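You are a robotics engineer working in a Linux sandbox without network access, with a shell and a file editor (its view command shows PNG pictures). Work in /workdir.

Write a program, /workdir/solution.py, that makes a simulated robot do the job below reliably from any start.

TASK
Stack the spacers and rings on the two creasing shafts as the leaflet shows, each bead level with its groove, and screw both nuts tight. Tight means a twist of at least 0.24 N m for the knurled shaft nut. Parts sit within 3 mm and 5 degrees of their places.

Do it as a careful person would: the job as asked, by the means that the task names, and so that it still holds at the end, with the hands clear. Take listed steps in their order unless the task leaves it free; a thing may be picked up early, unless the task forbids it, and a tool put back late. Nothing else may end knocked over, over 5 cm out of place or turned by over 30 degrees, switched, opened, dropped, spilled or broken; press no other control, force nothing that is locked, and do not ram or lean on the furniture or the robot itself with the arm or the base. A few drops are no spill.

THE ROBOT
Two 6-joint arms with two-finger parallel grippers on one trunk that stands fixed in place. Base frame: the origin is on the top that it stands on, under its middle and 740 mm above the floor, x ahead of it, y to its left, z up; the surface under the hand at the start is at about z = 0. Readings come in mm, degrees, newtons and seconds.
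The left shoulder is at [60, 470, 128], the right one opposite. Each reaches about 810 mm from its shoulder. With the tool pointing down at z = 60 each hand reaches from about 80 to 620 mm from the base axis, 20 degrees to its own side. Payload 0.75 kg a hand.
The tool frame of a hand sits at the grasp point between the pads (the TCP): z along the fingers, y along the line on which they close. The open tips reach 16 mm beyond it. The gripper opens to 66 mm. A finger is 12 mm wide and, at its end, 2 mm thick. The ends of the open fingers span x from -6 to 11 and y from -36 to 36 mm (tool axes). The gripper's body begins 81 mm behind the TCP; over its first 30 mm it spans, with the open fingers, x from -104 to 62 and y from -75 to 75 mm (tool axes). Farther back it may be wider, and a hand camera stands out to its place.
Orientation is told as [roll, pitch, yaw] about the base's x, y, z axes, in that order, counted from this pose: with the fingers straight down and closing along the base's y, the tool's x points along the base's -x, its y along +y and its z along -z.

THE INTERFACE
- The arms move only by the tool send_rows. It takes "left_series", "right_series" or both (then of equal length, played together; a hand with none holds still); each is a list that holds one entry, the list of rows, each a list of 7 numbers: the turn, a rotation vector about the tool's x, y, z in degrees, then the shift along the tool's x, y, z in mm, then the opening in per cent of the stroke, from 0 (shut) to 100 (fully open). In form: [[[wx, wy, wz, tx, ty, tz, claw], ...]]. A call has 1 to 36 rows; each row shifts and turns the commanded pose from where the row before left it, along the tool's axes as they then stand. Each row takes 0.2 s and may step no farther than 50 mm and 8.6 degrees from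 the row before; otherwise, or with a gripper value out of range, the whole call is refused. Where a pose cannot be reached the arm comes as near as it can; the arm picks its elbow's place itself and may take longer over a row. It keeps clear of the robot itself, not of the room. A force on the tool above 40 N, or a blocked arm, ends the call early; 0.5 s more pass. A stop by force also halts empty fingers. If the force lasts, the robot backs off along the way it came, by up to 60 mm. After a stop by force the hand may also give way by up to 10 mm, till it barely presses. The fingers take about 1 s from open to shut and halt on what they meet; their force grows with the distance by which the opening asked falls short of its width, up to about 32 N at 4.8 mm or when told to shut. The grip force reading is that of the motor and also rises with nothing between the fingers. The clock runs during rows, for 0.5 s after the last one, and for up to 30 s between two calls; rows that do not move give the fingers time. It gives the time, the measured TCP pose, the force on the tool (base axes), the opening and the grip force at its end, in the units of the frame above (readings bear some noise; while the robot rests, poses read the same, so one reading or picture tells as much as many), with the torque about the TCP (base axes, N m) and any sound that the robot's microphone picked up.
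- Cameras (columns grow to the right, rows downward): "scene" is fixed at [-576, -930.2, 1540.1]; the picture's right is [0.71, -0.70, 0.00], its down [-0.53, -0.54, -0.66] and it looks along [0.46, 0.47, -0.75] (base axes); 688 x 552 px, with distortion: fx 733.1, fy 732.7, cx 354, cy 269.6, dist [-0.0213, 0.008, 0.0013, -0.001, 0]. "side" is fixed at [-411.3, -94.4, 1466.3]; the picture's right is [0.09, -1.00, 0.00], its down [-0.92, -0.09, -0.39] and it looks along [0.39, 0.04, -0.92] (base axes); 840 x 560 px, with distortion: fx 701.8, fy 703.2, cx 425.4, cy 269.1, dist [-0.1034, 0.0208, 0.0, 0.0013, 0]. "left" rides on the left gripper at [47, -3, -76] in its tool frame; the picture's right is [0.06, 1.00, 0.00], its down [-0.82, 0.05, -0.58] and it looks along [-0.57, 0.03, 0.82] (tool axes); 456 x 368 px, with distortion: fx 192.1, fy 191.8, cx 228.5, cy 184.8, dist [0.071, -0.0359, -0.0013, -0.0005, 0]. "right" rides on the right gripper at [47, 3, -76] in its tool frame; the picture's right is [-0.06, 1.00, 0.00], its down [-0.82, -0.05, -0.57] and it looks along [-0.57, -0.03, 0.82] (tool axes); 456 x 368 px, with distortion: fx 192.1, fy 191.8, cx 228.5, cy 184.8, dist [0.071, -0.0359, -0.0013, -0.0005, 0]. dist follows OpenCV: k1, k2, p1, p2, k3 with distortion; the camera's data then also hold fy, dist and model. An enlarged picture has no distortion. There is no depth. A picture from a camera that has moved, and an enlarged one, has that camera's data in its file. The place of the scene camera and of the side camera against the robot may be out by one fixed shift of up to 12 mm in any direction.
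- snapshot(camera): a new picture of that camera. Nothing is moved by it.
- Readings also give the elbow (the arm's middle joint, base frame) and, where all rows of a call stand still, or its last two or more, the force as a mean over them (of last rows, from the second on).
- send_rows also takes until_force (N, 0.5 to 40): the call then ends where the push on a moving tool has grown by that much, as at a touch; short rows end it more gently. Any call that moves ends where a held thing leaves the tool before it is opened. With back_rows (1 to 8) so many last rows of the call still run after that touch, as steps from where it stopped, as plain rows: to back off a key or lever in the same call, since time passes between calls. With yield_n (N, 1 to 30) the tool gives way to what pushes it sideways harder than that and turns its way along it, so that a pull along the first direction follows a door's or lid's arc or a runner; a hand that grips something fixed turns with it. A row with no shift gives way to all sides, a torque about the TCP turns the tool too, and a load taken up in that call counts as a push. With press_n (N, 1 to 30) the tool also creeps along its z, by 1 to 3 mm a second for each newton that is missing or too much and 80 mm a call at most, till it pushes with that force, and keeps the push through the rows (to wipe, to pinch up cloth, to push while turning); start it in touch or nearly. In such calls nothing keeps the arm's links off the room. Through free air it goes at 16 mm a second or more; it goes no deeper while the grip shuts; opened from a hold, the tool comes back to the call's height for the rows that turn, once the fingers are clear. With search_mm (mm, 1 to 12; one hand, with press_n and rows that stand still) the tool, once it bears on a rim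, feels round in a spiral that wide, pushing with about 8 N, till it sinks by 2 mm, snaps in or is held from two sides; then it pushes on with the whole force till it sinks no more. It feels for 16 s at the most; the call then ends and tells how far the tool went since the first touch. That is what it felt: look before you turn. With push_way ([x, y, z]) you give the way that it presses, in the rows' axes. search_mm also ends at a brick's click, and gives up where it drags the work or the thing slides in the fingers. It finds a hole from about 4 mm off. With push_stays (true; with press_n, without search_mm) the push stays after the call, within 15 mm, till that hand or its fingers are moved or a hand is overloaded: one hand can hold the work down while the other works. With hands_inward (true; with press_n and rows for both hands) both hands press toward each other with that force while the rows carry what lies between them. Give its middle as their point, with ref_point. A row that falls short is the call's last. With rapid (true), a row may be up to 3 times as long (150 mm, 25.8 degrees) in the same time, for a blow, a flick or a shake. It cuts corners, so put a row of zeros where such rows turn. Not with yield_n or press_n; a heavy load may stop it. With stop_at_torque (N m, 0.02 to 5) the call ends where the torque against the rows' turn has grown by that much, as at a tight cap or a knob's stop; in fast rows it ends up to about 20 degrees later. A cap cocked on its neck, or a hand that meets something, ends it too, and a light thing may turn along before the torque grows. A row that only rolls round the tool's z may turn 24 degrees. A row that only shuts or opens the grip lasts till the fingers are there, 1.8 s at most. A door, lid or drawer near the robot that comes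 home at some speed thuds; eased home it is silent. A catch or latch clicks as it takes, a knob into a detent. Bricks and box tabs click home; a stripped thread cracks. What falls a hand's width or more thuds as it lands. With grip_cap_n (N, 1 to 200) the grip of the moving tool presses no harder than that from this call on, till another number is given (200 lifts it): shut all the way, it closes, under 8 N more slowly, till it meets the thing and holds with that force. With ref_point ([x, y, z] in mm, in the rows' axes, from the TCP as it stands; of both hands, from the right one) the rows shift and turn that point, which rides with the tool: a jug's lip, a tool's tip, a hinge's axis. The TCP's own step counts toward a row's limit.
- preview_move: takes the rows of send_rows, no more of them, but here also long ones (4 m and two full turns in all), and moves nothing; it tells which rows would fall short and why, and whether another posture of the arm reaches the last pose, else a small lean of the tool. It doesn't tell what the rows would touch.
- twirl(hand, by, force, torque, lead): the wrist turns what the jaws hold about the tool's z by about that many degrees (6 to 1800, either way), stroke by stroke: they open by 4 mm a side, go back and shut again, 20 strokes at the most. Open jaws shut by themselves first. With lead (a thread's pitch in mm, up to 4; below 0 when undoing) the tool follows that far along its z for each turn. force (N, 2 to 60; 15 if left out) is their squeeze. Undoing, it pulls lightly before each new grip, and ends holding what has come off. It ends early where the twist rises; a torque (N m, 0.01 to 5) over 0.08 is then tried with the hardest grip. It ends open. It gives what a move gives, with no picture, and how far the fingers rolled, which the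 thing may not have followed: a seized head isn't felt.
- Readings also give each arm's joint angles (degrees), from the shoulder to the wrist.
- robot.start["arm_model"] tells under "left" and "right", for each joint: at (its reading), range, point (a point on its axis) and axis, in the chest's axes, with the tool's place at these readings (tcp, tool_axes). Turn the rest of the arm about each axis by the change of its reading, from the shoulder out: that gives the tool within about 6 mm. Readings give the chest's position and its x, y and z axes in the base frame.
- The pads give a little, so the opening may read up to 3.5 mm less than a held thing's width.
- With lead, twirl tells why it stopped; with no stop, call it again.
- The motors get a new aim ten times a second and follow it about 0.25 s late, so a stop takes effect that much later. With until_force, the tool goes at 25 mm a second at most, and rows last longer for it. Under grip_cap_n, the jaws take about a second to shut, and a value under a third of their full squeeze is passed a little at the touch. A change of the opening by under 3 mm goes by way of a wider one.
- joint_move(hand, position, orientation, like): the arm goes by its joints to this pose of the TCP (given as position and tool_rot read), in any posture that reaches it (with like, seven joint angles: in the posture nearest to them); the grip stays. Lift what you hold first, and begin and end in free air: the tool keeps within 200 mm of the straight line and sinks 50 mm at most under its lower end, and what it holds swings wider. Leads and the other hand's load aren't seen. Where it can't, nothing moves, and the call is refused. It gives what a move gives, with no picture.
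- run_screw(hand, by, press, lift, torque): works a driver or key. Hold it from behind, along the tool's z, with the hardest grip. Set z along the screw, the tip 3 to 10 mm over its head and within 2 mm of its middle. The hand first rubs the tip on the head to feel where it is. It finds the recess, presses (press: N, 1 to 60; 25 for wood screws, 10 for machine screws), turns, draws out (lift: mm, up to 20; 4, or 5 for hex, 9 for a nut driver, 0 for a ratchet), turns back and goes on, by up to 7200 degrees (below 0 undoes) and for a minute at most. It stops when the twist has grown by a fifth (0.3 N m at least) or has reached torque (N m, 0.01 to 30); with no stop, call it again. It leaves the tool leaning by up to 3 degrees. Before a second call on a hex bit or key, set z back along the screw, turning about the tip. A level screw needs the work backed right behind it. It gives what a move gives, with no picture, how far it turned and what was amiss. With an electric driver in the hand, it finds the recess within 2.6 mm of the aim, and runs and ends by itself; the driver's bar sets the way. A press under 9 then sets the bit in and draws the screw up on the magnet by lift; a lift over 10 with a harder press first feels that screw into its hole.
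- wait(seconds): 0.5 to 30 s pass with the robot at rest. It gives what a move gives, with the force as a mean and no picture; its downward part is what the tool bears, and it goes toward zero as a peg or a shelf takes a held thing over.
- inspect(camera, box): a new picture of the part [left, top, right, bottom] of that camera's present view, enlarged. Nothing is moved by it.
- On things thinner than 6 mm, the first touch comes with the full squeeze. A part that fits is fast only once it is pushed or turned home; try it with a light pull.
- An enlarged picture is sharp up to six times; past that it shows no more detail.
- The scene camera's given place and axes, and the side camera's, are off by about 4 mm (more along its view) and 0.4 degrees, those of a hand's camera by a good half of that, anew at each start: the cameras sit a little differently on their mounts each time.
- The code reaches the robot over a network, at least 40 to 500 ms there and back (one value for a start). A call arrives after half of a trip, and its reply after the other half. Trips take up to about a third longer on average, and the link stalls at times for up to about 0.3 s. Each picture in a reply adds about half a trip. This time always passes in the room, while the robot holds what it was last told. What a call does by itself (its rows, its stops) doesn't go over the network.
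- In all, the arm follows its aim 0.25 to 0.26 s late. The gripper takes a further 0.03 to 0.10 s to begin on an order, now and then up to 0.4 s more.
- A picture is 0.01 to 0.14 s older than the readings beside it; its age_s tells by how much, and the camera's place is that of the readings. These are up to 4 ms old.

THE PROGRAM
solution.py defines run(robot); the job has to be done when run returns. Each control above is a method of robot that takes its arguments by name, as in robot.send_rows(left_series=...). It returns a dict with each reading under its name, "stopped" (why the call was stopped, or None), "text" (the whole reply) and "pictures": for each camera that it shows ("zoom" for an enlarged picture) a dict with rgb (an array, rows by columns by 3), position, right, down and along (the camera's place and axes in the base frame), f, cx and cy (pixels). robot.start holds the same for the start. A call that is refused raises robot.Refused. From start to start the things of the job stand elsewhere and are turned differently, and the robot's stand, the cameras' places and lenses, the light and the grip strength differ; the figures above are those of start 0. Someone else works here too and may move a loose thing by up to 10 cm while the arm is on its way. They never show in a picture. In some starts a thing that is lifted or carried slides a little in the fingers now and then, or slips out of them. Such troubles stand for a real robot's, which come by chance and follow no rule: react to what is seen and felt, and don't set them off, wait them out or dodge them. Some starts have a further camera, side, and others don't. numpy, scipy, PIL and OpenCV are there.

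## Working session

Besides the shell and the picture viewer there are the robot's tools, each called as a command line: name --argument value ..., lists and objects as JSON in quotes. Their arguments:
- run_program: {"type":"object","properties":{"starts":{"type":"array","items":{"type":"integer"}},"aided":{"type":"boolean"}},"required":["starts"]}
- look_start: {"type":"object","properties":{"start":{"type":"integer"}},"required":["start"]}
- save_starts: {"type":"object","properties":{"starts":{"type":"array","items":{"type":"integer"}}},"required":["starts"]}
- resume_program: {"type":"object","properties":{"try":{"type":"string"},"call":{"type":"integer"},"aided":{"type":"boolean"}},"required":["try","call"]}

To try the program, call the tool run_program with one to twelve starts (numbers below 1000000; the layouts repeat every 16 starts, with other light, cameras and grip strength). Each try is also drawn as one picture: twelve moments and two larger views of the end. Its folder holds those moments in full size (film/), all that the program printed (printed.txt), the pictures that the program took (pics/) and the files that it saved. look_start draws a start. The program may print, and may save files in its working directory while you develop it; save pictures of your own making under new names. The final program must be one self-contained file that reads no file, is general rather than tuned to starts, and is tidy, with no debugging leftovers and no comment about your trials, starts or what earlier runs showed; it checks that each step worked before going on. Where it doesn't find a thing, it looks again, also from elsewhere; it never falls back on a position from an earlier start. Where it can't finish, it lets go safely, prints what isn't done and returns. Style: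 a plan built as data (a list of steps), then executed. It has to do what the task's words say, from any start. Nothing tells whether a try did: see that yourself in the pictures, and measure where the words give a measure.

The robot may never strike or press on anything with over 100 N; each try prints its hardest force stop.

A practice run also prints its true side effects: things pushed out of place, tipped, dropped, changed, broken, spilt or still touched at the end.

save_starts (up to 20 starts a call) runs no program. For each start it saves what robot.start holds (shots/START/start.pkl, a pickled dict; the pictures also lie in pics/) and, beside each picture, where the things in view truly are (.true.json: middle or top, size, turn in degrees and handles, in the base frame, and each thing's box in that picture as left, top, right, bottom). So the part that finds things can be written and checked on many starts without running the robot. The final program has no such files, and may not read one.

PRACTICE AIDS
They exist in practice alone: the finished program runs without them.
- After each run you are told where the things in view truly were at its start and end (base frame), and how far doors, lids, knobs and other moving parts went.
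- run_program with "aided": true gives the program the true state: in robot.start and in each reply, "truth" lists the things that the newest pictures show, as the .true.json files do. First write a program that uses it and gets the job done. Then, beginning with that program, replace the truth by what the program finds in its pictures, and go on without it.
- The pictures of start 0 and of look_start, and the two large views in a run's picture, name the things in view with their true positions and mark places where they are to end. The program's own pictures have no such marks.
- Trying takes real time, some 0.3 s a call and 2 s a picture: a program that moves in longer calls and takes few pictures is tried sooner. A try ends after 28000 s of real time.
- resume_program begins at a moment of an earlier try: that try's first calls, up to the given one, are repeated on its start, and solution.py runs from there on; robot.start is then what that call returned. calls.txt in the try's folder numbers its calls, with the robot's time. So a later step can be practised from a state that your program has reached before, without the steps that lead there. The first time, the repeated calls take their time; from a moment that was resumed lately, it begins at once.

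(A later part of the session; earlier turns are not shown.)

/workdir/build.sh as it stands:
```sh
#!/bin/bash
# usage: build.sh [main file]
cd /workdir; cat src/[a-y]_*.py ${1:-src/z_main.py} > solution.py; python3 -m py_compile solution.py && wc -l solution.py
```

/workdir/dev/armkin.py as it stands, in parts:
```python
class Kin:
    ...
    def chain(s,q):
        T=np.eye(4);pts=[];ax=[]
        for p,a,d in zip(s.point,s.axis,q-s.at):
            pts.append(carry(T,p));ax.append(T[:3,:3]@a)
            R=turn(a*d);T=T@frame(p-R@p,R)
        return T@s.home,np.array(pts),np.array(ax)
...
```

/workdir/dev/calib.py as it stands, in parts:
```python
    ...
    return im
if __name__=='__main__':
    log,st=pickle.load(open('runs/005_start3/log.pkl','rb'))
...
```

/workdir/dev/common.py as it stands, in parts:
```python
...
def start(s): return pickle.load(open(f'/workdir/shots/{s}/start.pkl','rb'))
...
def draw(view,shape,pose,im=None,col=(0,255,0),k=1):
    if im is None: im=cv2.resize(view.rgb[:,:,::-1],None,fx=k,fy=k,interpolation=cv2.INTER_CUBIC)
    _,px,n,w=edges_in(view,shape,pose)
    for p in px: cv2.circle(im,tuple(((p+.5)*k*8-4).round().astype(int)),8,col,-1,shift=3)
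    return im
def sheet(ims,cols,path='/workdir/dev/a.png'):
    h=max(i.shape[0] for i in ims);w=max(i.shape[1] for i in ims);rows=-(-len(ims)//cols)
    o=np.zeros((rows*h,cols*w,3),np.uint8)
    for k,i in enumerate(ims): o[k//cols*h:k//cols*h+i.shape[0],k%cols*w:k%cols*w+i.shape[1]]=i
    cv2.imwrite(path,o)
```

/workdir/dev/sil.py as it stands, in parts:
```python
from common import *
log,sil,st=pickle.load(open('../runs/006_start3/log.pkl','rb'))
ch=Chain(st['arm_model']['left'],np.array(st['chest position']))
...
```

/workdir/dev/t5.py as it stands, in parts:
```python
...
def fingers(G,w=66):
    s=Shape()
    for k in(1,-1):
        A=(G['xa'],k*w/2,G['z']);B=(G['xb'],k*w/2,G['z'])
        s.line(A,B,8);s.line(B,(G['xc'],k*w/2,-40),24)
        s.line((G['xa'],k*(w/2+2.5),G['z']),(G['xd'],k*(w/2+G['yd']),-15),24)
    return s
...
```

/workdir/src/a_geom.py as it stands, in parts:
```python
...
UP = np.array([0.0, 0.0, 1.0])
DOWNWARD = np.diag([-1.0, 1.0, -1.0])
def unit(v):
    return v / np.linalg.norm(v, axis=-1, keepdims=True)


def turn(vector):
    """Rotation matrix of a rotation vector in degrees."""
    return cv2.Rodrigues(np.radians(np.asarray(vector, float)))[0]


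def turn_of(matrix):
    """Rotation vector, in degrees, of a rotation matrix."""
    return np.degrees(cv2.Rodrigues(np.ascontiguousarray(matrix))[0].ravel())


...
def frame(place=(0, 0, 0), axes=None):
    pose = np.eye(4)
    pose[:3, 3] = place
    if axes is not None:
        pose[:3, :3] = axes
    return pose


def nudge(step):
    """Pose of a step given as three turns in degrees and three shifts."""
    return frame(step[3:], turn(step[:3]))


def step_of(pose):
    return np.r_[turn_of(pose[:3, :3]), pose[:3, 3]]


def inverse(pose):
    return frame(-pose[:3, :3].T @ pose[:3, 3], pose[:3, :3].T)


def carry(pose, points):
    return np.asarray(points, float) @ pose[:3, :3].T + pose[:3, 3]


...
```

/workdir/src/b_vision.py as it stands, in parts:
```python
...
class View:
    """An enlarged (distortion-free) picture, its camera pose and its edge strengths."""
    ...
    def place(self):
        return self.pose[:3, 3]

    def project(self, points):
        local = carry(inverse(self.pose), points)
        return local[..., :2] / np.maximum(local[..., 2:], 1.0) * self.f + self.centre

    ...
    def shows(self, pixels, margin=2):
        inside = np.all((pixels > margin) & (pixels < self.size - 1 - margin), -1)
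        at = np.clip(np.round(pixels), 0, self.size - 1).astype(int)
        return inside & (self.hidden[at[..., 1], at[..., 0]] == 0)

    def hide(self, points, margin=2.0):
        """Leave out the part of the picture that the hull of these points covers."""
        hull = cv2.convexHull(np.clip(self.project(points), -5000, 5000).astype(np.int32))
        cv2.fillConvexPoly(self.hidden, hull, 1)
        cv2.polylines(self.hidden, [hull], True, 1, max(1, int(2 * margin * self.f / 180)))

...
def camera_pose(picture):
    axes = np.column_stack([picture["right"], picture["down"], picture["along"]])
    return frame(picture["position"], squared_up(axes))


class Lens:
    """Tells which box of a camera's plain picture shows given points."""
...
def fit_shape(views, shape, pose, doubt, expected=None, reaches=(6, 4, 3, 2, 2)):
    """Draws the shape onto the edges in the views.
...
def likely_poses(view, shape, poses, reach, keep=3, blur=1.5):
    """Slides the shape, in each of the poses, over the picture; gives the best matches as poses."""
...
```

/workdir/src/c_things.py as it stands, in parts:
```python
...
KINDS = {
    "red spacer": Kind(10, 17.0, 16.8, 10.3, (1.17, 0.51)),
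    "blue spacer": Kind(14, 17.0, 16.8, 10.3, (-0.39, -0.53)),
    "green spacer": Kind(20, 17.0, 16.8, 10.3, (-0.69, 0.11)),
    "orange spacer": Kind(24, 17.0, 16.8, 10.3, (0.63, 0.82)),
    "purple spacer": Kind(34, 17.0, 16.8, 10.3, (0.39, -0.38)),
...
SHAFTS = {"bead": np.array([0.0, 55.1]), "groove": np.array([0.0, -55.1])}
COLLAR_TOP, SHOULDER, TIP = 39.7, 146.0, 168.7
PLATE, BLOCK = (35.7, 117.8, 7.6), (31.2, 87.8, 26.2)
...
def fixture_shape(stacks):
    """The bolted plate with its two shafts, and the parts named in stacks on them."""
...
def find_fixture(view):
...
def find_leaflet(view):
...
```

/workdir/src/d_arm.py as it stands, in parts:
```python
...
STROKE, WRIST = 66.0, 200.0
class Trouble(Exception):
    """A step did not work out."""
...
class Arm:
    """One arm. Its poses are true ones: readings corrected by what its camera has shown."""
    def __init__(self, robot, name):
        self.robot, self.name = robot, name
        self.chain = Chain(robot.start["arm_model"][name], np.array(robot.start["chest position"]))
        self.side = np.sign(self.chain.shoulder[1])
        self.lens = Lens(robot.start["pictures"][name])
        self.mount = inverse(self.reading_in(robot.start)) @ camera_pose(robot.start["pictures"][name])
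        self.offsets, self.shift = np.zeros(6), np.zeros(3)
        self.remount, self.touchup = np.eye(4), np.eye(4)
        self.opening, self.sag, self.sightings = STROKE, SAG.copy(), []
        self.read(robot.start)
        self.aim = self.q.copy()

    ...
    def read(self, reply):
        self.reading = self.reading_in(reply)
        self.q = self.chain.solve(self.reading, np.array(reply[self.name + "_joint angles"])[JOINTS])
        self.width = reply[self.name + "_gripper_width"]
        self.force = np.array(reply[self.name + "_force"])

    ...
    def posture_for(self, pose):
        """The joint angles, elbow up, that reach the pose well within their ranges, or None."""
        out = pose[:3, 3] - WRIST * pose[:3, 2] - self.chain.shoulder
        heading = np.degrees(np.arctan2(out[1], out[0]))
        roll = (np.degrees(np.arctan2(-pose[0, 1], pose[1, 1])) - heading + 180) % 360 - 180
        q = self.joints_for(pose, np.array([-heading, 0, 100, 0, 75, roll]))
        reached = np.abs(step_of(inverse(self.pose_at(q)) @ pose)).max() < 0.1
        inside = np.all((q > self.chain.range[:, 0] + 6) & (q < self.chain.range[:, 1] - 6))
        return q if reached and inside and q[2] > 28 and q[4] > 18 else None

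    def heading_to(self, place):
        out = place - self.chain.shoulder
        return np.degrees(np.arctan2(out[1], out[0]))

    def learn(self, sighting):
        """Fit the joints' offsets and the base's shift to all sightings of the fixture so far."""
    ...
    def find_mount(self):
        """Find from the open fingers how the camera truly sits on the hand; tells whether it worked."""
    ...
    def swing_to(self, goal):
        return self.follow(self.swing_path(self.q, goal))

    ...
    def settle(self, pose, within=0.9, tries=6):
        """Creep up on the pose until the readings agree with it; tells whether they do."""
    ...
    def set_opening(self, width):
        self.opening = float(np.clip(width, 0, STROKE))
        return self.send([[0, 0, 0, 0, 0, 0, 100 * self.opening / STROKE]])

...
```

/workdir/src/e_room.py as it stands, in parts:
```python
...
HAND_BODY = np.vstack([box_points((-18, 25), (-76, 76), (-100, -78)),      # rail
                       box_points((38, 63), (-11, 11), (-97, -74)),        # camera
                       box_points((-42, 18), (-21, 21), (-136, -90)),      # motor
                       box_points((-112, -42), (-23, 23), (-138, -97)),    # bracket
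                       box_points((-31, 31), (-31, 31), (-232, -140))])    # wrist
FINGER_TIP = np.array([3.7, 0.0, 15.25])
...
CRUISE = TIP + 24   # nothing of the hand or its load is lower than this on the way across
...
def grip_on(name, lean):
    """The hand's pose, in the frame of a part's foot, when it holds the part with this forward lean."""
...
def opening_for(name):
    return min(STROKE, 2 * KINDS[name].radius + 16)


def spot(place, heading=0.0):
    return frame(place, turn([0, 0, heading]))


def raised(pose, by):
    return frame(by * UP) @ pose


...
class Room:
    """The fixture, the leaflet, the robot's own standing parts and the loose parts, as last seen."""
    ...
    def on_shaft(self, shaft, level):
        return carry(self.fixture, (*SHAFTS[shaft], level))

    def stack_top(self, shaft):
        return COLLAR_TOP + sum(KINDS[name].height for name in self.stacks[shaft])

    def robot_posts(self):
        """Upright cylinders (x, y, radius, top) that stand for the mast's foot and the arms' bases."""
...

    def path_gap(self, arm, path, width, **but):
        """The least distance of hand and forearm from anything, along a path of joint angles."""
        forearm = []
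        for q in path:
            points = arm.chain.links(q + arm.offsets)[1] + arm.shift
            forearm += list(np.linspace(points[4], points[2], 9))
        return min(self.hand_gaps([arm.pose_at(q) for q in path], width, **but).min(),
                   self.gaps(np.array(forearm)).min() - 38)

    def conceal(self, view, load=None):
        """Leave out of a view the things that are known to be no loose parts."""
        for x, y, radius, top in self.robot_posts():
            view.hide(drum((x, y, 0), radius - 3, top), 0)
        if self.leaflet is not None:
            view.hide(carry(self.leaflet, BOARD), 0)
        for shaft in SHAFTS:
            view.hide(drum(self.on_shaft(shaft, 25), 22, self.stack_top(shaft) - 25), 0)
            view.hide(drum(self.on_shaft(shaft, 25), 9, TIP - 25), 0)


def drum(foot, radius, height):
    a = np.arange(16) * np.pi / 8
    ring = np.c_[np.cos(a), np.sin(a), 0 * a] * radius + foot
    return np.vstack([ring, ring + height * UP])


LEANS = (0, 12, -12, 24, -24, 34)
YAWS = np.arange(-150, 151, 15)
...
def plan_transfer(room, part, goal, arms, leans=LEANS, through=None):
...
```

```bash
cd /workdir; sed -i 's/np.array(\[-heading, 0, 100, 0, 75, roll\])/np.array([-self.side * heading, 0, 100, 0, 75, self.side * roll])/' src/d_arm.py; cd dev; python3 tplan.py
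```

```text
0 4.5 blu:r12/0/0 red:r0/-15/0 bra:l0/0/0 bla:r0/0/0 sil:l0/-30/0 pur:r0/0/0 bra:l12/-45/0 bla:r0/-15/0 ora:l0/0/0 gre:r0/0/0 knu:l0/0/0 knu:r0/0/0
1 3.9 blu:l0/0/0 red:r12/0/0 bra:l0/0/0 bla:r0/0/0 sil:l12/30/0 pur:r0/0/0 bra:l0/0/0 bla:r0/0/0 ora:l0/-15/0 gre:r0/90/0 knu:l0/-15/0 knu:r0/0/0
2 3.9 blu:r24/-15/0 red:l12/30/0 bra:l0/0/0 bla:r0/0/0 sil:l0/0/0 pur:r12/0/0 bra:l0/0/0 bla:r0/0/0 ora:l0/0/0 gre:r0/30/0 knu:l0/30/0 knu:r0/-15/0 g9
3 4.2 blu:r24/-30/0 red:l24/45/0 bra:l0/0/0 bla:r0/0/0 sil:l0/0/0 pur:r0/-30/0 bra:l12/15/0 bla:r0/0/0 ora:l12/0/0 gre:r0/0/0 knu:l0/0/0 knu:r0/0/0
4 6.6 blu:r24/-15/0 red:l12/15/0 bra:l0/0/0 bla:r24/90/0 sil:l0/30/0 pur:r12/-30/0 bra:l12/-45/0 bla:l12/0/0 g8 ora:r24/75/0 g5 gre:r0/0/0 knu:l0/0/0 knu:r0/0/0
5 4.3 blu:r24/0/0 red:l12/60/0 bra:l0/0/0 bla:r0/0/0 sil:r24/15/0 pur:r12/-60/0 bra:l12/15/0 bla:r0/30/0 ora:l0/0/0 gre:r0/0/0 knu:l0/0/0 knu:r0/0/0
6 4.2 blu:r24/-150/0 red:l12/0/0 bra:l0/0/0 bla:r0/0/0 sil:l24/0/0 pur:r12/-30/0 bra:l0/-45/0 bla:r0/0/0 ora:l0/0/0 gre:r0/0/0 knu:l0/-15/0 knu:r0/0/0
7 3.8 blu:r24/-15/0 red:l12/0/0 bra:l0/0/0 bla:r0/0/0 sil:l24/0/0 pur:r0/0/0 bra:l0/-60/0 bla:r0/15/0 ora:l0/15/0 gre:r0/30/0 knu:l0/0/0 knu:r0/0/0
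8 4.0 blu:r24/-15/0 red:l12/30/0 bra:l0/0/0 bla:r0/0/0 sil:l0/-90/0 pur:r24/0/0 bra:l0/0/0 bla:r0/30/0 ora:l0/0/0 gre:r0/30/0 knu:l0/-45/0 knu:r0/0/0
9 5.3 blu:r24/-15/0 red:l12/-60/0 bra:l0/0/0 bla:r0/0/0 sil:l0/0/0 pur:r0/0/0 bra:r24/90/0 bla:r0/-30/0 ora:l0/-15/0 gre:r0/60/0 g5 knu:l0/30/0 knu:r0/0/0
10 5.2 blu:r24/-15/0 red:l12/-15/0 bra:l0/0/0 bla:r0/-15/0 sil:l0/0/0 pur:r0/-15/0 bra:l24/-75/0 bla:r12/-15/0 ora:l0/0/0 gre:r0/0/0 knu:l0/0/0 knu:r0/0/0
11 4.4 blu:r24/-15/0 red:l12/0/0 bra:l0/0/0 bla:r0/30/0 sil:l0/0/0 pur:r0/0/0 bra:l0/0/0 bla:r0/-75/0 ora:l0/-60/0 gre:r0/-60/0 knu:l0/0/0 knu:r0/15/0
12 4.6 blu:r24/30/0 red:r0/-120/0 g9 bra:l0/0/0 bla:r0/0/0 sil:l24/-75/0 pur:r12/75/0 bra:l0/-30/0 bla:r0/30/0 ora:l0/-30/0 gre:r0/-30/0 knu:l0/-105/0 knu:r0/-30/0 g10
13 5.3 blu:r12/-135/0 red:l24/0/0 bra:l0/0/0 bla:r0/-15/0 sil:l0/0/0 pur:r0/0/0 bra:l0/30/0 bla:r0/0/0 ora:l0/0/0 gre:r0/0/0 knu:l0/150/0 knu:r0/0/0
14 4.1 blu:r12/-60/0 red:l24/-15/0 bra:l0/0/0 bla:r0/0/0 sil:l0/-30/0 pur:r0/0/0 bra:l0/-45/0 bla:r-12/0/0 ora:l0/0/0 gre:r0/0/0 knu:l0/0/0 knu:r0/0/0
15 4.6 blu:r24/0/0 red:l12/0/0 bra:l0/0/0 bla:r0/0/0 sil:l0/0/0 pur:r0/0/0 bra:l0/0/0 bla:l24/-90/0 g5 ora:l0/0/0 gre:r0/0/0 knu:l0/0/0 knu:r0/-15/0 g10
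```

```bash
cd /workdir; cat >> src/b_vision.py <<'E'
def best_fit(view, shape, expected, doubt, slack, variants=()):
    """The best fit of a shape that may be slack mm, or one of the variants, off its expected pose."""
    middle = carry(expected, shape.points.mean(0))
    per_mm = view.f / np.linalg.norm(middle - view.place)
    reach = slack * per_mm
    guesses = likely_poses(view, shape, [expected, *variants], reach, 3 + len(variants) // 3, max(1.5, reach / 24))
    first = float(np.clip(2 * per_mm, 4, 9))
    fits = [fit_shape([view], shape, guess, doubt, expected, (first, 0.7 * first, 3, 2, 2))
            for guess in [expected] + guesses]
    return max(fits, key=lambda fit: fit.score)


def spread_about(pivot, degrees, mm):
    """Covariance of a pose that may be turned about the pivot (given in its own frame) and shifted."""
    lever = np.eye(6)
    lever[3:, :3] = np.radians(np.cross(pivot, np.eye(3))).T
    return lever @ np.diag([degrees ** 2] * 3 + [mm ** 2] * 3) @ lever.T


E
cat > src/f_job.py <<'E'
# ---------------------------------------------------------------- looking about

BENCH_MIDDLE, BENCH_HALF = np.array([180.0, 0.0]), np.array([290.0, 470.0])


class Overlook:
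    """A fixed camera, set right by where it shows the fixture."""

    def __init__(self, robot, name):
        self.robot, self.name = robot, name
        self.lens, self.pose = Lens(robot.start["pictures"][name]), camera_pose(robot.start["pictures"][name])
        self.anchor = np.eye(4)

    def look(self, points):
        box = self.lens.box(carry(inverse(self.anchor @ self.pose), points))
        picture = self.robot.inspect(camera=self.name, box=box)["pictures"]["zoom"]
        return View(picture, self.anchor @ camera_pose(picture))


def patch(middle, half, top=45.0):
    return np.array([(middle[0] + i * half[0], middle[1] + j * half[1], z)
                     for i in (-1, 1) for j in (-1, 1) for z in (0, top)])


class Worker:
    """Moves the arms about the room and keeps the picture of the room up to date."""

    def __init__(self, robot):
        self.robot = robot
        self.arms = [Arm(robot, name) for name in ("left", "right")]
        self.cameras = [Overlook(robot, name) for name in robot.start["pictures"] if name not in ("left", "right")]
        self.room = Room(self.arms)

    def rest_pose(self, arm):
        return spot(arm.chain.shoulder + (220, 0, 190)) @ DOWNWARD_POSE

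    def rise(self, arm):
        low = carry(arm.pose, FINGER_TIP)[2]
        if arm.load:
            low = min(low, (arm.pose @ arm.held)[2, 3])
        if low < CRUISE - 4:
            self.checked(arm.slide(raised(arm.pose, CRUISE - low), 25))

    def checked(self, reply):
        if reply["stopped"]:
            raise Trouble("the arm was stopped on its way")

    def cross(self, arm, pose):
        """Go up to cruising height and over to a pose up there, with the other arm out of the way."""
        for other in self.arms:
            if other is not arm:
                self.park(other)
        self.swing_over(arm, pose)

    def swing_over(self, arm, pose):
        goal = arm.posture_for(pose)
        if goal is None:
            raise Trouble("the pose is out of reach")
        self.rise(arm)
        middle = (arm.q + goal) / 2
        routes = [[goal]] + [[middle + bend, goal] for bend in DETOURS]
        gaps = []
        for route in routes:
            path = np.vstack([np.linspace(a, b, 9)[1:] for a, b in zip([arm.q] + route, route)])
            gaps.append(self.room.path_gap(arm, path[:-1], STROKE))
            if gaps[-1] > 15:
                break
        for q in routes[int(np.argmax(gaps))]:
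            self.checked(arm.swing_to(q))

    def park(self, arm):
        if np.linalg.norm(arm.pose[:3, 3] - self.rest_pose(arm)[:3, 3]) > 40:
            self.swing_over(arm, self.rest_pose(arm))

    def vantage(self, arm, place, short=60.0, yaw=0.0, lean=0.0, above=20.0):
        """A pose at cruising height from which the hand's camera has the place in view."""
        out = (place - arm.chain.shoulder) * (1, 1, 0)
        reach = np.clip(np.linalg.norm(out) - short, 170, 470 + 3 * lean)
        where = arm.chain.shoulder * (1, 1, 0) + reach * unit(out) + (CRUISE + above) * UP
        return spot(where, arm.heading_to(place) + yaw) @ frame(axes=turn([0, -lean, 0]) @ DOWNWARD)

    def find_standing_things(self):
        """Find the fixture and the leaflet, and set the fixed cameras right by the fixture."""
        seen = []
        for camera in self.cameras:
            view = camera.look(patch((260, 0), (280, 330), 150))
            fit = find_fixture(view)
            if fit and fit.score > 0.4:
                near = camera.look(carry(fit.pose, patch((0, 0), (50, 130), TIP)))
                fit = best_fit(near, fixture_shape({}), fit.pose, (0.4, 0.4, 3, 10, 10, 6), 6)
                seen.append((fit.score, camera, fit.pose, find_leaflet(view)))
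        seen = sorted((entry for entry in seen if entry[0] > 0.4), key=lambda entry: -entry[0])
        if not seen:
            raise Trouble("the fixture is not in sight")
        pose = seen[0][2]
        self.room.fixture = spot(pose[:3, 3] * (1, 1, 0), np.degrees(np.arctan2(pose[1, 0], pose[0, 0])))
        best = 0.3
        for _, camera, pose, leaflet in seen:
            camera.anchor = self.room.fixture @ inverse(pose)
            if leaflet and leaflet.score > best:
                best, self.room.leaflet = leaflet.score, camera.anchor @ leaflet.pose

    def sight_fixture(self, arm):
        """Look at the fixture from the hand and correct the arm by it; gives the view, or None."""
        fixture, shape = self.room.fixture, fixture_shape(self.room.stacks)
        view = arm.look(carry(fixture, patch((0, 0), (45, 128), TIP + 6)))
        if arm.load:
            view.hide(carry(arm.pose @ arm.held, drum((0, 0, -1), KINDS[arm.load].radius + 1, KINDS[arm.load].height + 2)))
        hand = carry(inverse(fixture), view.place)
        if arm.sightings:
            doubt, slack, variants = spread_about(hand, 1.5, 4), (30 if len(arm.sightings) < 4 else 7), ()
        else:
            doubt, slack = spread_about(hand, 6, 20), 65
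            variants = [frame(view.place + lift * UP) @ spot((0, 0, 0), spin) @ frame(-view.place) @ fixture
                        for spin in np.arange(-14, 15, 3.5) for lift in (-12, 2, 16)]
        fit = best_fit(view, shape, fixture, doubt, slack, variants)
        if fit.score < 0.42 or fit.count < 60:
            return None
        fit = fit_shape([view], shape, fit.pose, spread_about(hand, 5, 20), None, (2, 2))
        noise = np.linalg.inv(fit.sureness + 1e-3 * np.eye(6)) + spread_about(hand, 0.2, 0.5)
        seen = inverse(arm.pose) @ fit.pose
        arm.learn((arm.q.copy(), inverse(fixture), seen, np.linalg.cholesky(np.linalg.inv(noise)).T))
        tip = (*SHAFTS[min(SHAFTS, key=lambda shaft: np.linalg.norm(SHAFTS[shaft] - hand[:2]))], TIP)
        arm.touchup = frame(carry(fixture, tip) - carry(arm.pose @ seen, tip))
        view.pose = fixture @ inverse(fit.pose) @ view.pose
        return view

    def calibrate(self, arm):
        """Learn how the arm and its camera truly stand, from a few looks at the fixture."""
        mounted = arm.find_mount()
        middle = self.room.fixture[:3, 3]
        for short, yaw, lean, above in ((75, 0, 0, 50), (60, 25, 0, 40), (55, 60, 0, 30), (55, -20, 0, 30),
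                                        (55, -60, 0, 30), (130, 0, 20, 25), (50, 0, 20, 25), (90, 0, 0, 20)):
            self.cross(arm, self.vantage(arm, middle, short, yaw, lean, above))
            mounted = mounted or arm.find_mount()
            self.sight_fixture(arm)
        if not mounted or len(arm.sightings) < 4:
            raise Trouble(f"the {arm.name} hand's camera does not show the fixture well")

    def parts_in(self, view, middle, half, doubt):
        self.room.conceal(view)
        return [part for part in find_parts(view, middle, half, doubt)
                if self.room.is_free_bench(part.place)]

    def survey(self):
        """Find all loose parts anew in the fixed cameras' pictures."""
        for arm in self.arms:
            self.park(arm)
        found = []
        half = BENCH_HALF / (1, 3)
        for camera in self.cameras:
            for share in (-2, 0, 2):
                middle = BENCH_MIDDLE + share * half * (0, 1)
                found += self.parts_in(camera.look(patch(middle, half + 20)), middle, half, (0.4, 0.4, 0.1, 9, 9, 2))
        self.room.parts = apart(found)

    def look_over(self, arm, place):
        """Look down from the hand on the bench round the place, and bring the parts there up to date."""
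        self.cross(arm, self.vantage(arm, place))
        view = arm.look(patch(place, (125, 125)))
        found = self.parts_in(view, place[:2], (130, 130), (0.7, 0.7, 0.1, 9, 9, 2))
        unseen = [part for part in self.room.parts
                  if np.abs(part.place - place).max() > 130 or not view.shows(view.project(drum(part.place, 20, part.top))).all()]
        for part in found:
            part.score += 1
        self.room.parts = apart(found + unseen)


def apart(parts):
    """The surest of the parts, leaving out those that would overlap a surer one."""
    kept = []
    for part in sorted(parts, key=lambda part: -part.score):
        if all(np.linalg.norm((part.place - other.place)[:2]) > part.kind.face + other.kind.face - 4 for other in kept):
            kept.append(part)
    return kept


# ---------------------------------------------------------------- handling the parts

class Fitter(Worker):
    """Carries out the steps of the plan."""

    def examine(self, arm, part):
        """Measure the part's place from close by."""
        view = arm.look(drum(part.place, part.kind.radius + 14, part.kind.height))
        fit = best_fit(view, part.kind.shape, frame(part.place), (0.6, 0.6, 0.1, 10, 10, 2.5), 12)
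        if fit.score < 0.5:
            raise Trouble(f"the {part.name} is not where it was")
        part.pose = frame(fit.pose[:3, 3])

    def check_load(self, arm):
        """Measure how the part sits between the fingers."""
        kind = KINDS[arm.load]
        if arm.width < 2 * kind.face - 6:
            raise Trouble(f"the {arm.load} is not in the fingers")
        expected = arm.pose @ arm.held
        view = arm.look(carry(expected, drum((0, 0, -4), kind.radius + 6, kind.height + 8)))
        middle = frame(kind.height / 2 * UP)
        variants = [expected @ middle @ nudge([0, tilt, 0, 0, 0, 0]) @ inverse(middle) for tilt in (-20, -10, 10, 20)]
        fit = best_fit(view, kind.shape, expected, (1.0, 8, 0.1, 5, 1.0, 5), 9, variants)
        if fit.score < 0.45:
            raise Trouble(f"the {arm.load} does not sit well in the fingers")
        arm.held = inverse(arm.pose) @ fit.pose

    def pick(self, part, transfer):
        arm, grip = transfer.arm, grip_on(part.name, transfer.lean)
        tips = carry(grip, FINGER_TIP)[2]

        def over(level):
            return raised(spot(part.place, transfer.pick_heading) @ grip, level - tips)

        arm.touchup, arm.opening = np.eye(4), opening_for(part.name)
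        self.cross(arm, over(CRUISE))
        for level in (64, part.kind.height + 7):
            self.checked(arm.slide(over(level), 25))
            self.examine(arm, part)
        arm.settle(over(part.kind.height + 5), 1.2)
        self.checked(arm.slide(over(tips + 3), 8))
        arm.settle(over(tips), 0.9, 3)
        arm.held = inverse(arm.pose) @ spot(part.place, transfer.pick_heading)
        arm.held[1, 3] = 0
        arm.set_opening(0)
        arm.load = part.name
        self.room.parts.remove(part)
        self.checked(arm.slide(raised(arm.pose, 50), 15))
        self.check_load(arm)

    def carrying(self, arm, place, heading):
        """The hand's pose that sets the foot of its load upright at the place."""
        return spot(place, heading) @ inverse(arm.held)

    def bring_over(self, arm, shaft, heading):
        """Bring the load to just above the shaft's tip."""
        aside = turn([0, 0, heading]) @ (KINDS[arm.load].radius + 4, 0, 0)
        self.cross(arm, self.carrying(arm, self.room.on_shaft(shaft, CRUISE) + 0 * aside, heading))
        self.check_load(arm)
        self.sight_fixture(arm)
        arm.settle(self.carrying(arm, self.room.on_shaft(shaft, TIP + 6), heading))

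    def foot_level(self, arm):
        return (arm.pose @ arm.held)[2, 3]

    def thread_on(self, arm, shaft, heading):
        """Lower the load along the shaft as far as the hand can go."""
        rest = self.room.stack_top(shaft)
        levels = np.arange(SHOULDER - 10, rest, -2.0)
        poses = [self.carrying(arm, self.room.on_shaft(shaft, level), heading) for level in levels]
        free = self.room.body_gaps(poses) > 5 if len(poses) else []
        lowest = rest + 1 if np.all(free) else levels[max(np.argmin(free) - 1, 0)]
        stops = [TIP - 7, SHOULDER + 3, SHOULDER - 8] + list(np.arange(SHOULDER - 24, lowest + 6, -16))
        for level in [stop for stop in stops if stop > lowest + 3] + [lowest]:
            pose = self.carrying(arm, self.room.on_shaft(shaft, level), heading)
            self.checked(arm.slide(pose, 6))
            if self.foot_level(arm) > level + 4.5:
                raise Trouble(f"the {arm.load} does not go onto the shaft")
            if level == SHOULDER + 3:
                arm.settle(pose, 1.0, 3)

    def release(self, arm):
        arm.set_opening(2 * KINDS[arm.load].radius + 12)
        arm.load = None
        self.rise(arm)

    def fetch(self, name, goal, arms, leans, through):
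        options = [(plan_transfer(self.room, part, goal, arms, leans, through), part)
                   for part in self.room.parts if part.name == name]
        transfer, part = min((o for o in options if o[0]), key=lambda o: o[0].cost)
        self.look_over(transfer.arm, part.place)
        part = min((p for p in self.room.parts if p.name == name), key=lambda p: np.linalg.norm(p.place - part.place))
        transfer = plan_transfer(self.room, part, goal, arms, leans, through)
        self.pick(part, transfer)
        return transfer

    def stack(self, name, shaft):
        goal = self.room.on_shaft(shaft, max(self.room.stack_top(shaft), 110))
        transfer = self.fetch(name, goal, self.arms, LEANS, shaft)
        arm = transfer.arm
        self.bring_over(arm, shaft, transfer.put_heading)
        self.thread_on(arm, shaft, transfer.put_heading)
        self.release(arm)
        self.room.stacks[shaft].append(name)
        self.cross(arm, self.vantage(arm, goal, 40))
        self.sight_fixture(arm)


E
python3 - <<'E'
p='/workdir/src/e_room.py';s=open(p).read()
s=s.replace('''    def path_gap(''','''    def body_gaps(self, poses):
        """The same for the hand without its fingers."""
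        return self.gaps(np.array([carry(pose, HAND_BODY) for pose in poses])).min(1)

    def is_free_bench(self, place):
        """Whether a loose part could lie at the place."""
        x, y, _ = np.abs(carry(inverse(self.fixture), place))
        return (x > PLATE[0] + 8 or y > PLATE[1] + 8) and all(
            np.hypot(place[0] - x, place[1] - y) > radius + 6 for x, y, radius, _ in self.robot_posts())

    def path_gap(''')
s=s.replace("def conceal(self, view, load=None)","def conceal(self, view)")
s=s.replace("LEANS = (","DOWNWARD_POSE = frame(axes=DOWNWARD)\nDETOURS = np.array([(0, -12, 0, 0, 12, 0), (0, -25, 15, 0, 10, 0), (0, -35, 30, 0, 5, 0)], float)\nLEANS = (")
open(p,'w').write(s)
p='/workdir/src/d_arm.py';s=open(p).read()
s=s.replace("        self.read(robot.start)\n","        self.load, self.held = None, np.eye(4)\n        self.read(robot.start)\n")
open(p,'w').write(s)
E
cat > exp/dbg.py <<'E'
import pickle,os,sys,traceback
np.set_printoptions(precision=1,suppress=True,linewidth=200)
LOG=[];TXT=open('trace.txt','w');T0=time.time()
def say(*a): print(f'{time.time()-T0:5.0f}',*a,file=TXT,flush=True)
_bf=best_fit
def best_fit(view,shape,expected,doubt,slack,variants=()):
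    f=_bf(view,shape,expected,doubt,slack,variants);who=sys._getframe(1).f_code.co_name
    say(f'  #{len(LOG)}',who,round(f.score,2),f.count,step_of(inverse(expected)@f.pose))
    name=[n for n,k in KINDS.items() if k.shape is shape]
    LOG.append(dict(who=who,jpg=cv2.imencode('.png',view.rgb)[1],f=view.f,centre=view.centre,pose=view.pose.copy(),hidden=np.packbits(view.hidden),name=name[0] if name else {k:list(v) for k,v in JOB.room.stacks.items()},expected=expected,fit=f.pose,score=f.score))
    return f
_fp=find_parts
def find_parts(view,middle,half,doubt):
    P=_fp(view,middle,half,doubt)
    say(f'  #{len(LOG)} parts',[(p.name[:3],round(p.score,2),*p.place[:2].round().astype(int).tolist()) for p in P])
    LOG.append(dict(who='parts',jpg=cv2.imencode('.png',view.rgb)[1],f=view.f,centre=view.centre,pose=view.pose.copy(),hidden=np.packbits(view.hidden),middle=middle,half=half,doubt=doubt,found=[(p.name,p.pose,p.score) for p in P]))
    return P
_sl=Arm.slide
def slide(self,pose,pace=20.,**k):
    r=_sl(self,pose,pace,**k)
    say('    slide',sys._getframe(1).f_code.co_name,'z',round(pose[2,3],1),'err',self.pose[:3,3]-pose[:3,3],turn_of(pose[:3,:3].T@self.pose[:3,:3]),'F',self.force,'w',self.width,r['stopped'] or '',r['text'][:200] if 'short' in r['text'] else '')
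    return r
Arm.slide=slide
def wrap(cls,name):
    f=getattr(cls,name)
    def g(self,*a,**k):
        say(name,*[x.name if hasattr(x,'name') else (x.arm.name,x.lean,round(x.pick_heading),round(x.put_heading)) if isinstance(x,Transfer) else x for x in a]);return f(self,*a,**k)
    setattr(cls,name,g)
for n in('stack','pick','look_over','bring_over','release','calibrate','survey'): wrap(Fitter,n)
def dump():
    pickle.dump(LOG,open('log.pkl','wb'))
def save_state(J,path):
    pickle.dump(dict(arms=[{k:v for k,v in vars(a).items() if k not in('robot','chain','lens')} for a in J.arms],fixture=J.room.fixture,leaflet=J.room.leaflet,stacks=J.room.stacks,anchors=[c.anchor for c in J.cameras],parts=[(p.name,p.pose,p.score) for p in J.room.parts]),open(path,'wb'))
E
cat > exp/e4.py <<'E'
STEPS=[("blue spacer","bead"),("red spacer","groove"),("brass bead ring","bead"),("black groove ring","groove"),("silver spacer","bead"),("purple spacer","groove"),("brass bead ring","bead"),("black groove ring","groove"),("orange spacer","bead"),("green spacer","groove")]
def run(robot):
    global JOB
    J=JOB=Fitter(robot)
    try:
        for a in J.arms: a.swing_to(a.posture_for(J.rest_pose(a)))
        J.find_standing_things();say(step_of(J.room.fixture),step_of(J.room.leaflet))
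        for a in J.arms: J.calibrate(a);say(a.offsets,a.shift,step_of(a.remount))
        J.survey()
        for n,s in STEPS:
            J.stack(n,s);say([(a.offsets,a.shift) for a in J.arms])
        for a in J.arms: J.park(a)
        save_state(J,'state.pkl')
    except Exception: print(traceback.format_exc()[-600:])
    dump()
E
./build.sh "exp/dbg.py exp/e4.py"
```

```text
1307 solution.py
```

run_program --starts '[3]'

```text
start 3: the program ran to its end; ended at 113 s after 74 calls; force stops 0; side effects: crease blue is still touched; picture: runs/009_start3/film.png
truly, at the start (base frame, mm): blue spacer middle [93.0, -106.0, 7.0], turned 107.0 degrees; brass bead ring middle [282.0, 118.0, 7.0], turned -143.0 degrees; silver spacer middle [235.0, 250.0, 21.0], turned -55.0 degrees; brass bead ring middle [75.0, 84.0, 7.0], turned -38.0 degrees; orange spacer middle [282.0, 21.0, 12.0], turned -41.0 degrees; red spacer middle [305.0, 256.0, 5.0], turned -87.0 degrees; black groove ring middle [365.0, -297.0, 11.0], turned 145.0 degrees; purple spacer middle [157.0, -150.0, 17.0], turned -140.0 degrees; black groove ring middle [273.0, -181.0, 11.0], turned 120.0 degrees; green spacer middle [238.0, -252.0, 10.0], turned -160.0 degrees; knurled shaft nut middle [100.0, 227.0, 8.0], turned 33.0 degrees; knurled shaft nut middle [33.0, -167.0, 8.0], turned -53.0 degrees; rubber feed roller middle [252.0, -635.0, 24.0], turned 180.0 degrees; roller rest middle [215.0, -635.0, 14.0], turned -90.0 degrees; brass glue roller middle [180.0, -641.0, 25.0], turned 180.0 degrees; glue trough middle [70.0, -645.0, 14.0], turned -90.0 degrees
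truly, at the end (base frame, mm): blue spacer middle [180.0, 70.0, 164.0], turned 123.0 degrees; brass bead ring middle [282.0, 118.0, 7.0], turned -143.0 degrees; silver spacer middle [235.0, 250.0, 21.0], turned -55.0 degrees; brass bead ring middle [75.0, 84.0, 7.0], turned -38.0 degrees; orange spacer middle [282.0, 21.0, 12.0], turned -41.0 degrees; red spacer middle [305.0, 256.0, 5.0], turned -87.0 degrees; black groove ring middle [365.0, -297.0, 11.0], turned 145.0 degrees; purple spacer middle [157.0, -150.0, 17.0], turned -140.0 degrees; black groove ring middle [273.0, -181.0, 11.0], turned 120.0 degrees; green spacer middle [238.0, -252.0, 10.0], turned -160.0 degrees; knurled shaft nut middle [100.0, 227.0, 8.0], turned 33.0 degrees; knurled shaft nut middle [33.0, -167.0, 8.0], turned -53.0 degrees; leaflet middle [458.0, 117.0, 133.0], turned -84.0 degrees
_heading),round(x.put_heading)) if isinstance(x,Transfer) else x for x in a]);return f(self,*a,**k)
                                                                                                                                                                    ~^^^^^^^^^^^^^
  File "solution.py", line 1253, in stack
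    self.thread_on(arm, shaft, transfer.put_heading)
    ~~~~~~~~~~~~~~^^^^^^^^^^^^^^^^^^^^^^^^^^^^^^^^^^
  File "solution.py", line 1229, in thread_on
    raise Trouble(f"the {arm.load} does not go onto the shaft")
<run_path>.Trouble: the blue spacer does not go onto the shaft
```

```bash
cd /workdir; cat runs/009_start3/trace.txt | cut -c1-220; cat > dev/show.py <<'E'
from common import *
def load(run): return pickle.load(open(glob.glob(f'/workdir/runs/{int(run):03d}_*')[0]+'/log.pkl','rb'))
def view_of(e):
    rgb=cv2.imdecode(e['jpg'],1);v=View(dict(rgb=rgb,f=e['f'],cx=e['centre'][0],cy=e['centre'][1]),e['pose'].copy())
    v.hidden=np.unpackbits(e['hidden'])[:rgb.shape[0]*rgb.shape[1]].reshape(rgb.shape[:2]).copy();return v
def shape_of(e): return KINDS[e['name']].shape if isinstance(e['name'],str) else fixture_shape(e['name'])
def render(e,i,plain=False):
    v=view_of(e);k=456/v.size[0] if v.size[0]>460 else 1
    k*=1.3
    im=cv2.resize(v.rgb[:,:,::-1],None,fx=k,fy=k,interpolation=cv2.INTER_CUBIC)
    if not plain:
        cs,_=cv2.findContours(cv2.resize(v.hidden,im.shape[1::-1]),cv2.RETR_LIST,cv2.CHAIN_APPROX_SIMPLE);cv2.drawContours(im,cs,-1,(0,0,255),1)
        if e['who']=='parts':
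            for n,P,s in e['found']:
                draw(v,KINDS[n].shape,P,im,k=k);cv2.putText(im,f'{n[:3]}{s%1:.2f}',tuple((v.project(P[:3,3])*k).astype(int)),0,.45,(255,255,0))
        else: draw(v,shape_of(e),e['fit'],im,k=k)
    cv2.putText(im,f"{i} {e['who']} {e.get('score',0):.2f}",(5,18),0,.6,(0,255,255),2);return im
if __name__=='__main__':
    L=load(sys.argv[1]);ids=[int(x) for x in sys.argv[2].split(',')]
    sheet([render(L[i],i,len(sys.argv)>3) for i in ids],3)
E
```

```text
    4   #0 find_standing_things 0.9 334 [-0.   0.1 -0.  -0.2 -0.6  0.5]
    8   #1 find_standing_things 0.95 348 [-0.   0.  -0.1 -0.8 -0.2  0.6]
    9 [  0.    0.   -0.1 181.9   5.8  -0. ] [  0.1  -0.1   5.8 364.   97.4   5.1]
    9 calibrate left
   14   #2 sight_fixture 0.85 348 [ 0.5 -3.3 -7.7  8.2  3.5 -1.3]
   16   #3 sight_fixture 0.84 301 [-0.1  0.   0.  -0.1 -0.2  0.3]
   18   #4 sight_fixture 0.83 268 [-0.2  0.   0.  -0.7 -0.7 -0.3]
   21   #5 sight_fixture 0.83 365 [ 0.2 -0.1 -0.1  1.2  0.4  0.2]
   24   #6 sight_fixture 0.84 284 [ 0.2 -0.3  0.1  0.9 -0.1 -0. ]
   26   #7 sight_fixture 0.82 314 [ 0.  -0.  -0.1 -0.4  0.6  0.1]
   29   #8 sight_fixture 0.83 286 [ 0.  -0.1 -0.2  0.2  0.1  0.1]
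   31   #9 sight_fixture 0.85 340 [ 0.  -0.   0.   0.1  0.3 -0.2]
   31 [-1.2 -0.  -0.2  3.6  0.5  6.9] [-0.1 -4.6  0.2] [ 0.2  0.   0.1  0.8  0.1 -2. ]
   31 calibrate right
   38   #10 sight_fixture 0.71 347 [-0.9  0.9 -4.7  3.3 -1.1 -0.7]
   40   #11 sight_fixture 0.7 365 [-0.1  0.  -0.  -0.6 -0.5 -0.5]
   42   #12 sight_fixture 0.73 298 [-0.5  0.   0.  -0.6 -1.5  0.8]
   45   #13 sight_fixture 0.75 316 [-0.  -0.1 -0.   1.8  0.4 -1. ]
   47   #14 sight_fixture 0.79 264 [ 0.  -0.2  0.2  1.3 -0.4 -0.4]
   51   #15 sight_fixture 0.72 314 [ 0.1  0.2  0.2 -1.9  0.3  0.7]
   52   #16 sight_fixture 0.7 285 [-0.2 -0.2 -0.1  0.8 -0.3  0. ]
   54   #17 sight_fixture 0.7 340 [-0.1  0.1 -0.1 -0.5  0.  -0.2]
   54 [-0.3 -0.2  0.5 -0.5 -1.8 -5. ] [-5.7 -8.3 -0. ] [-0.2 -0.  -0.1 -3.   0.7 -0.8]
   54 survey
   60   #18 parts [('gre', np.float64(0.97), 239, -261), ('pur', np.float64(0.96), 159, -158), ('knu', np.float64(0.95), 35, -176), ('bla', np.float64(0.94), 274, -190), ('bla', np.float64(0.93), 366, -307)]
   64   #19 parts [('blu', np.float64(0.98), 94, -114), ('pur', np.float64(0.97), 159, -159), ('ora', np.float64(0.96), 284, 12), ('knu', np.float64(0.96), 35, -176), ('bla', np.float64(0.95), 275, -190), ('bra', np.floa
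   67   #20 parts [('red', np.float64(0.97), 307, 246), ('knu', np.float64(0.96), 103, 218), ('sil', np.float64(0.93), 238, 241)]
   72   #21 parts [('pur', np.float64(0.98), 160, -159), ('gre', np.float64(0.98), 240, -262), ('bla', np.float64(0.94), 366, -307), ('bla', np.float64(0.94), 275, -191), ('knu', np.float64(0.82), 35, -176)]
   76   #22 parts [('pur', np.float64(0.98), 160, -159), ('ora', np.float64(0.97), 284, 11), ('blu', np.float64(0.96), 95, -114), ('bra', np.float64(0.95), 77, 75), ('bla', np.float64(0.94), 275, -191), ('bra', np.float6
   80   #23 parts [('knu', np.float64(0.97), 103, 219), ('sil', np.float64(0.96), 238, 241), ('red', np.float64(0.88), 308, 246)]
   80 stack blue spacer bead
   81 look_over right [  94.3 -114.5    0.1]
   85   #24 parts [('knu', np.float64(0.94), 35, -175), ('pur', np.float64(0.89), 158, -158), ('blu', np.float64(0.73), 94, -114)]
   85 pick blue spacer ('right', 24, 55, 77)
   88     slide pick z 79.5 err [ 2.2  0.8 -0.5] [ 0.3 -0.1  0.1] F [0.7 2.1 5.3] w 50.0  
   88   #25 examine 0.77 108 [ 0.3 -0.2  0.   0.5 -0.7  1.1]
   89     slide pick z 37.7 err [1.4 0.2 1.6] [0.1 0.  0.1] F [0.4 2.  4.8] w 50.0  
   90   #26 examine 0.73 108 [ 0.3 -0.3 -0.  -0.3 -0.5 -0.1]
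   90     slide settle z 35.6 err [ 0.3 -0.2  0.8] [ 0.1 -0.   0.1] F [-0.3  2.7  4.4] w 50.0  
   91     slide pick z 24.6 err [-0.1  0.8 -0.5] [ 0.1 -0.1 -0.1] F [-0.2  2.   4.2] w 50.0  
   91     slide settle z 21.6 err [-0.6  0.1  0.7] [-0.2 -0.  -0.5] F [-0.9  1.6  4.8] w 50.0  
   92     slide settle z 21.6 err [ 0.2  0.1 -0.4] [-0.  -0.   0.1] F [-0.1 -0.5  2.1] w 50.0  
   93     slide pick z 71.0 err [-0.3 -3.7 -3.7] [0.1 0.4 0.1] F [ 0.  -0.7 -8.1] w 32.3  
   94   #27 check_load 0.74 87 [ 0.  -1.8 -0.   1.2  0.2 -1. ]
   94 bring_over right bead 77.0626261232128
   95     slide rise z 213.7 err [-2.6 -0.5 -0.4] [-0.   0.  -0.2] F [ 0.2  1.1 -6.6] w 32.0  
   98   #28 check_load 0.78 90 [ 0.2  0.5  0.   0.1  0.5 -4.1]
   99   #29 sight_fixture 0.8 119 [-0.1 -0.4  0.4  1.6 -0.6  1.8]
  100     slide settle z 199.9 err [ 1.6  1.4 -1.7] [-0.3  0.   0.1] F [ 4.4 18.9  4.8] w 32.0  
  100     slide settle z 199.9 err [-1.   0.8 -1. ] [ 0.1  0.  -0.1] F [ 4.1 16.7  1.9] w 32.0  
  101     slide settle z 199.9 err [-0.6 -0.3  0.7] [ 0.2  0.1 -0.1] F [ 4.  15.9  1.5] w 32.0  
  102     slide settle z 199.9 err [ 1.  -0.5 -0.5] [-0.1  0.   0.3] F [ 4.3 18.9  3.6] w 32.0  
  102     slide settle z 199.9 err [ 0.8 -0.9 -0.4] [-0.1  0.1  0.1] F [ 1.5  1.8 -4.9] w 32.0  
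  103     slide settle z 199.9 err [-0.7 -0.6  0.1] [-0.2  0.1 -0. ] F [-1.3 -5.  -6.9] w 32.0  
  104     slide thread_on z 186.9 err [-0.2  0.5  2.5] [ 0.2 -0.3 -0.2] F [1.7 6.5 2.7] w 32.0  
  105     slide thread_on z 174.2 err [0.4 0.7 5. ] [ 0.1 -0.5  0.1] F [0.8 4.3 3.7] w 32.0  
```

```bash
cd /workdir/dev; python3 show.py 9 24,25,26,27,28,29
```

```text
(no output)
```

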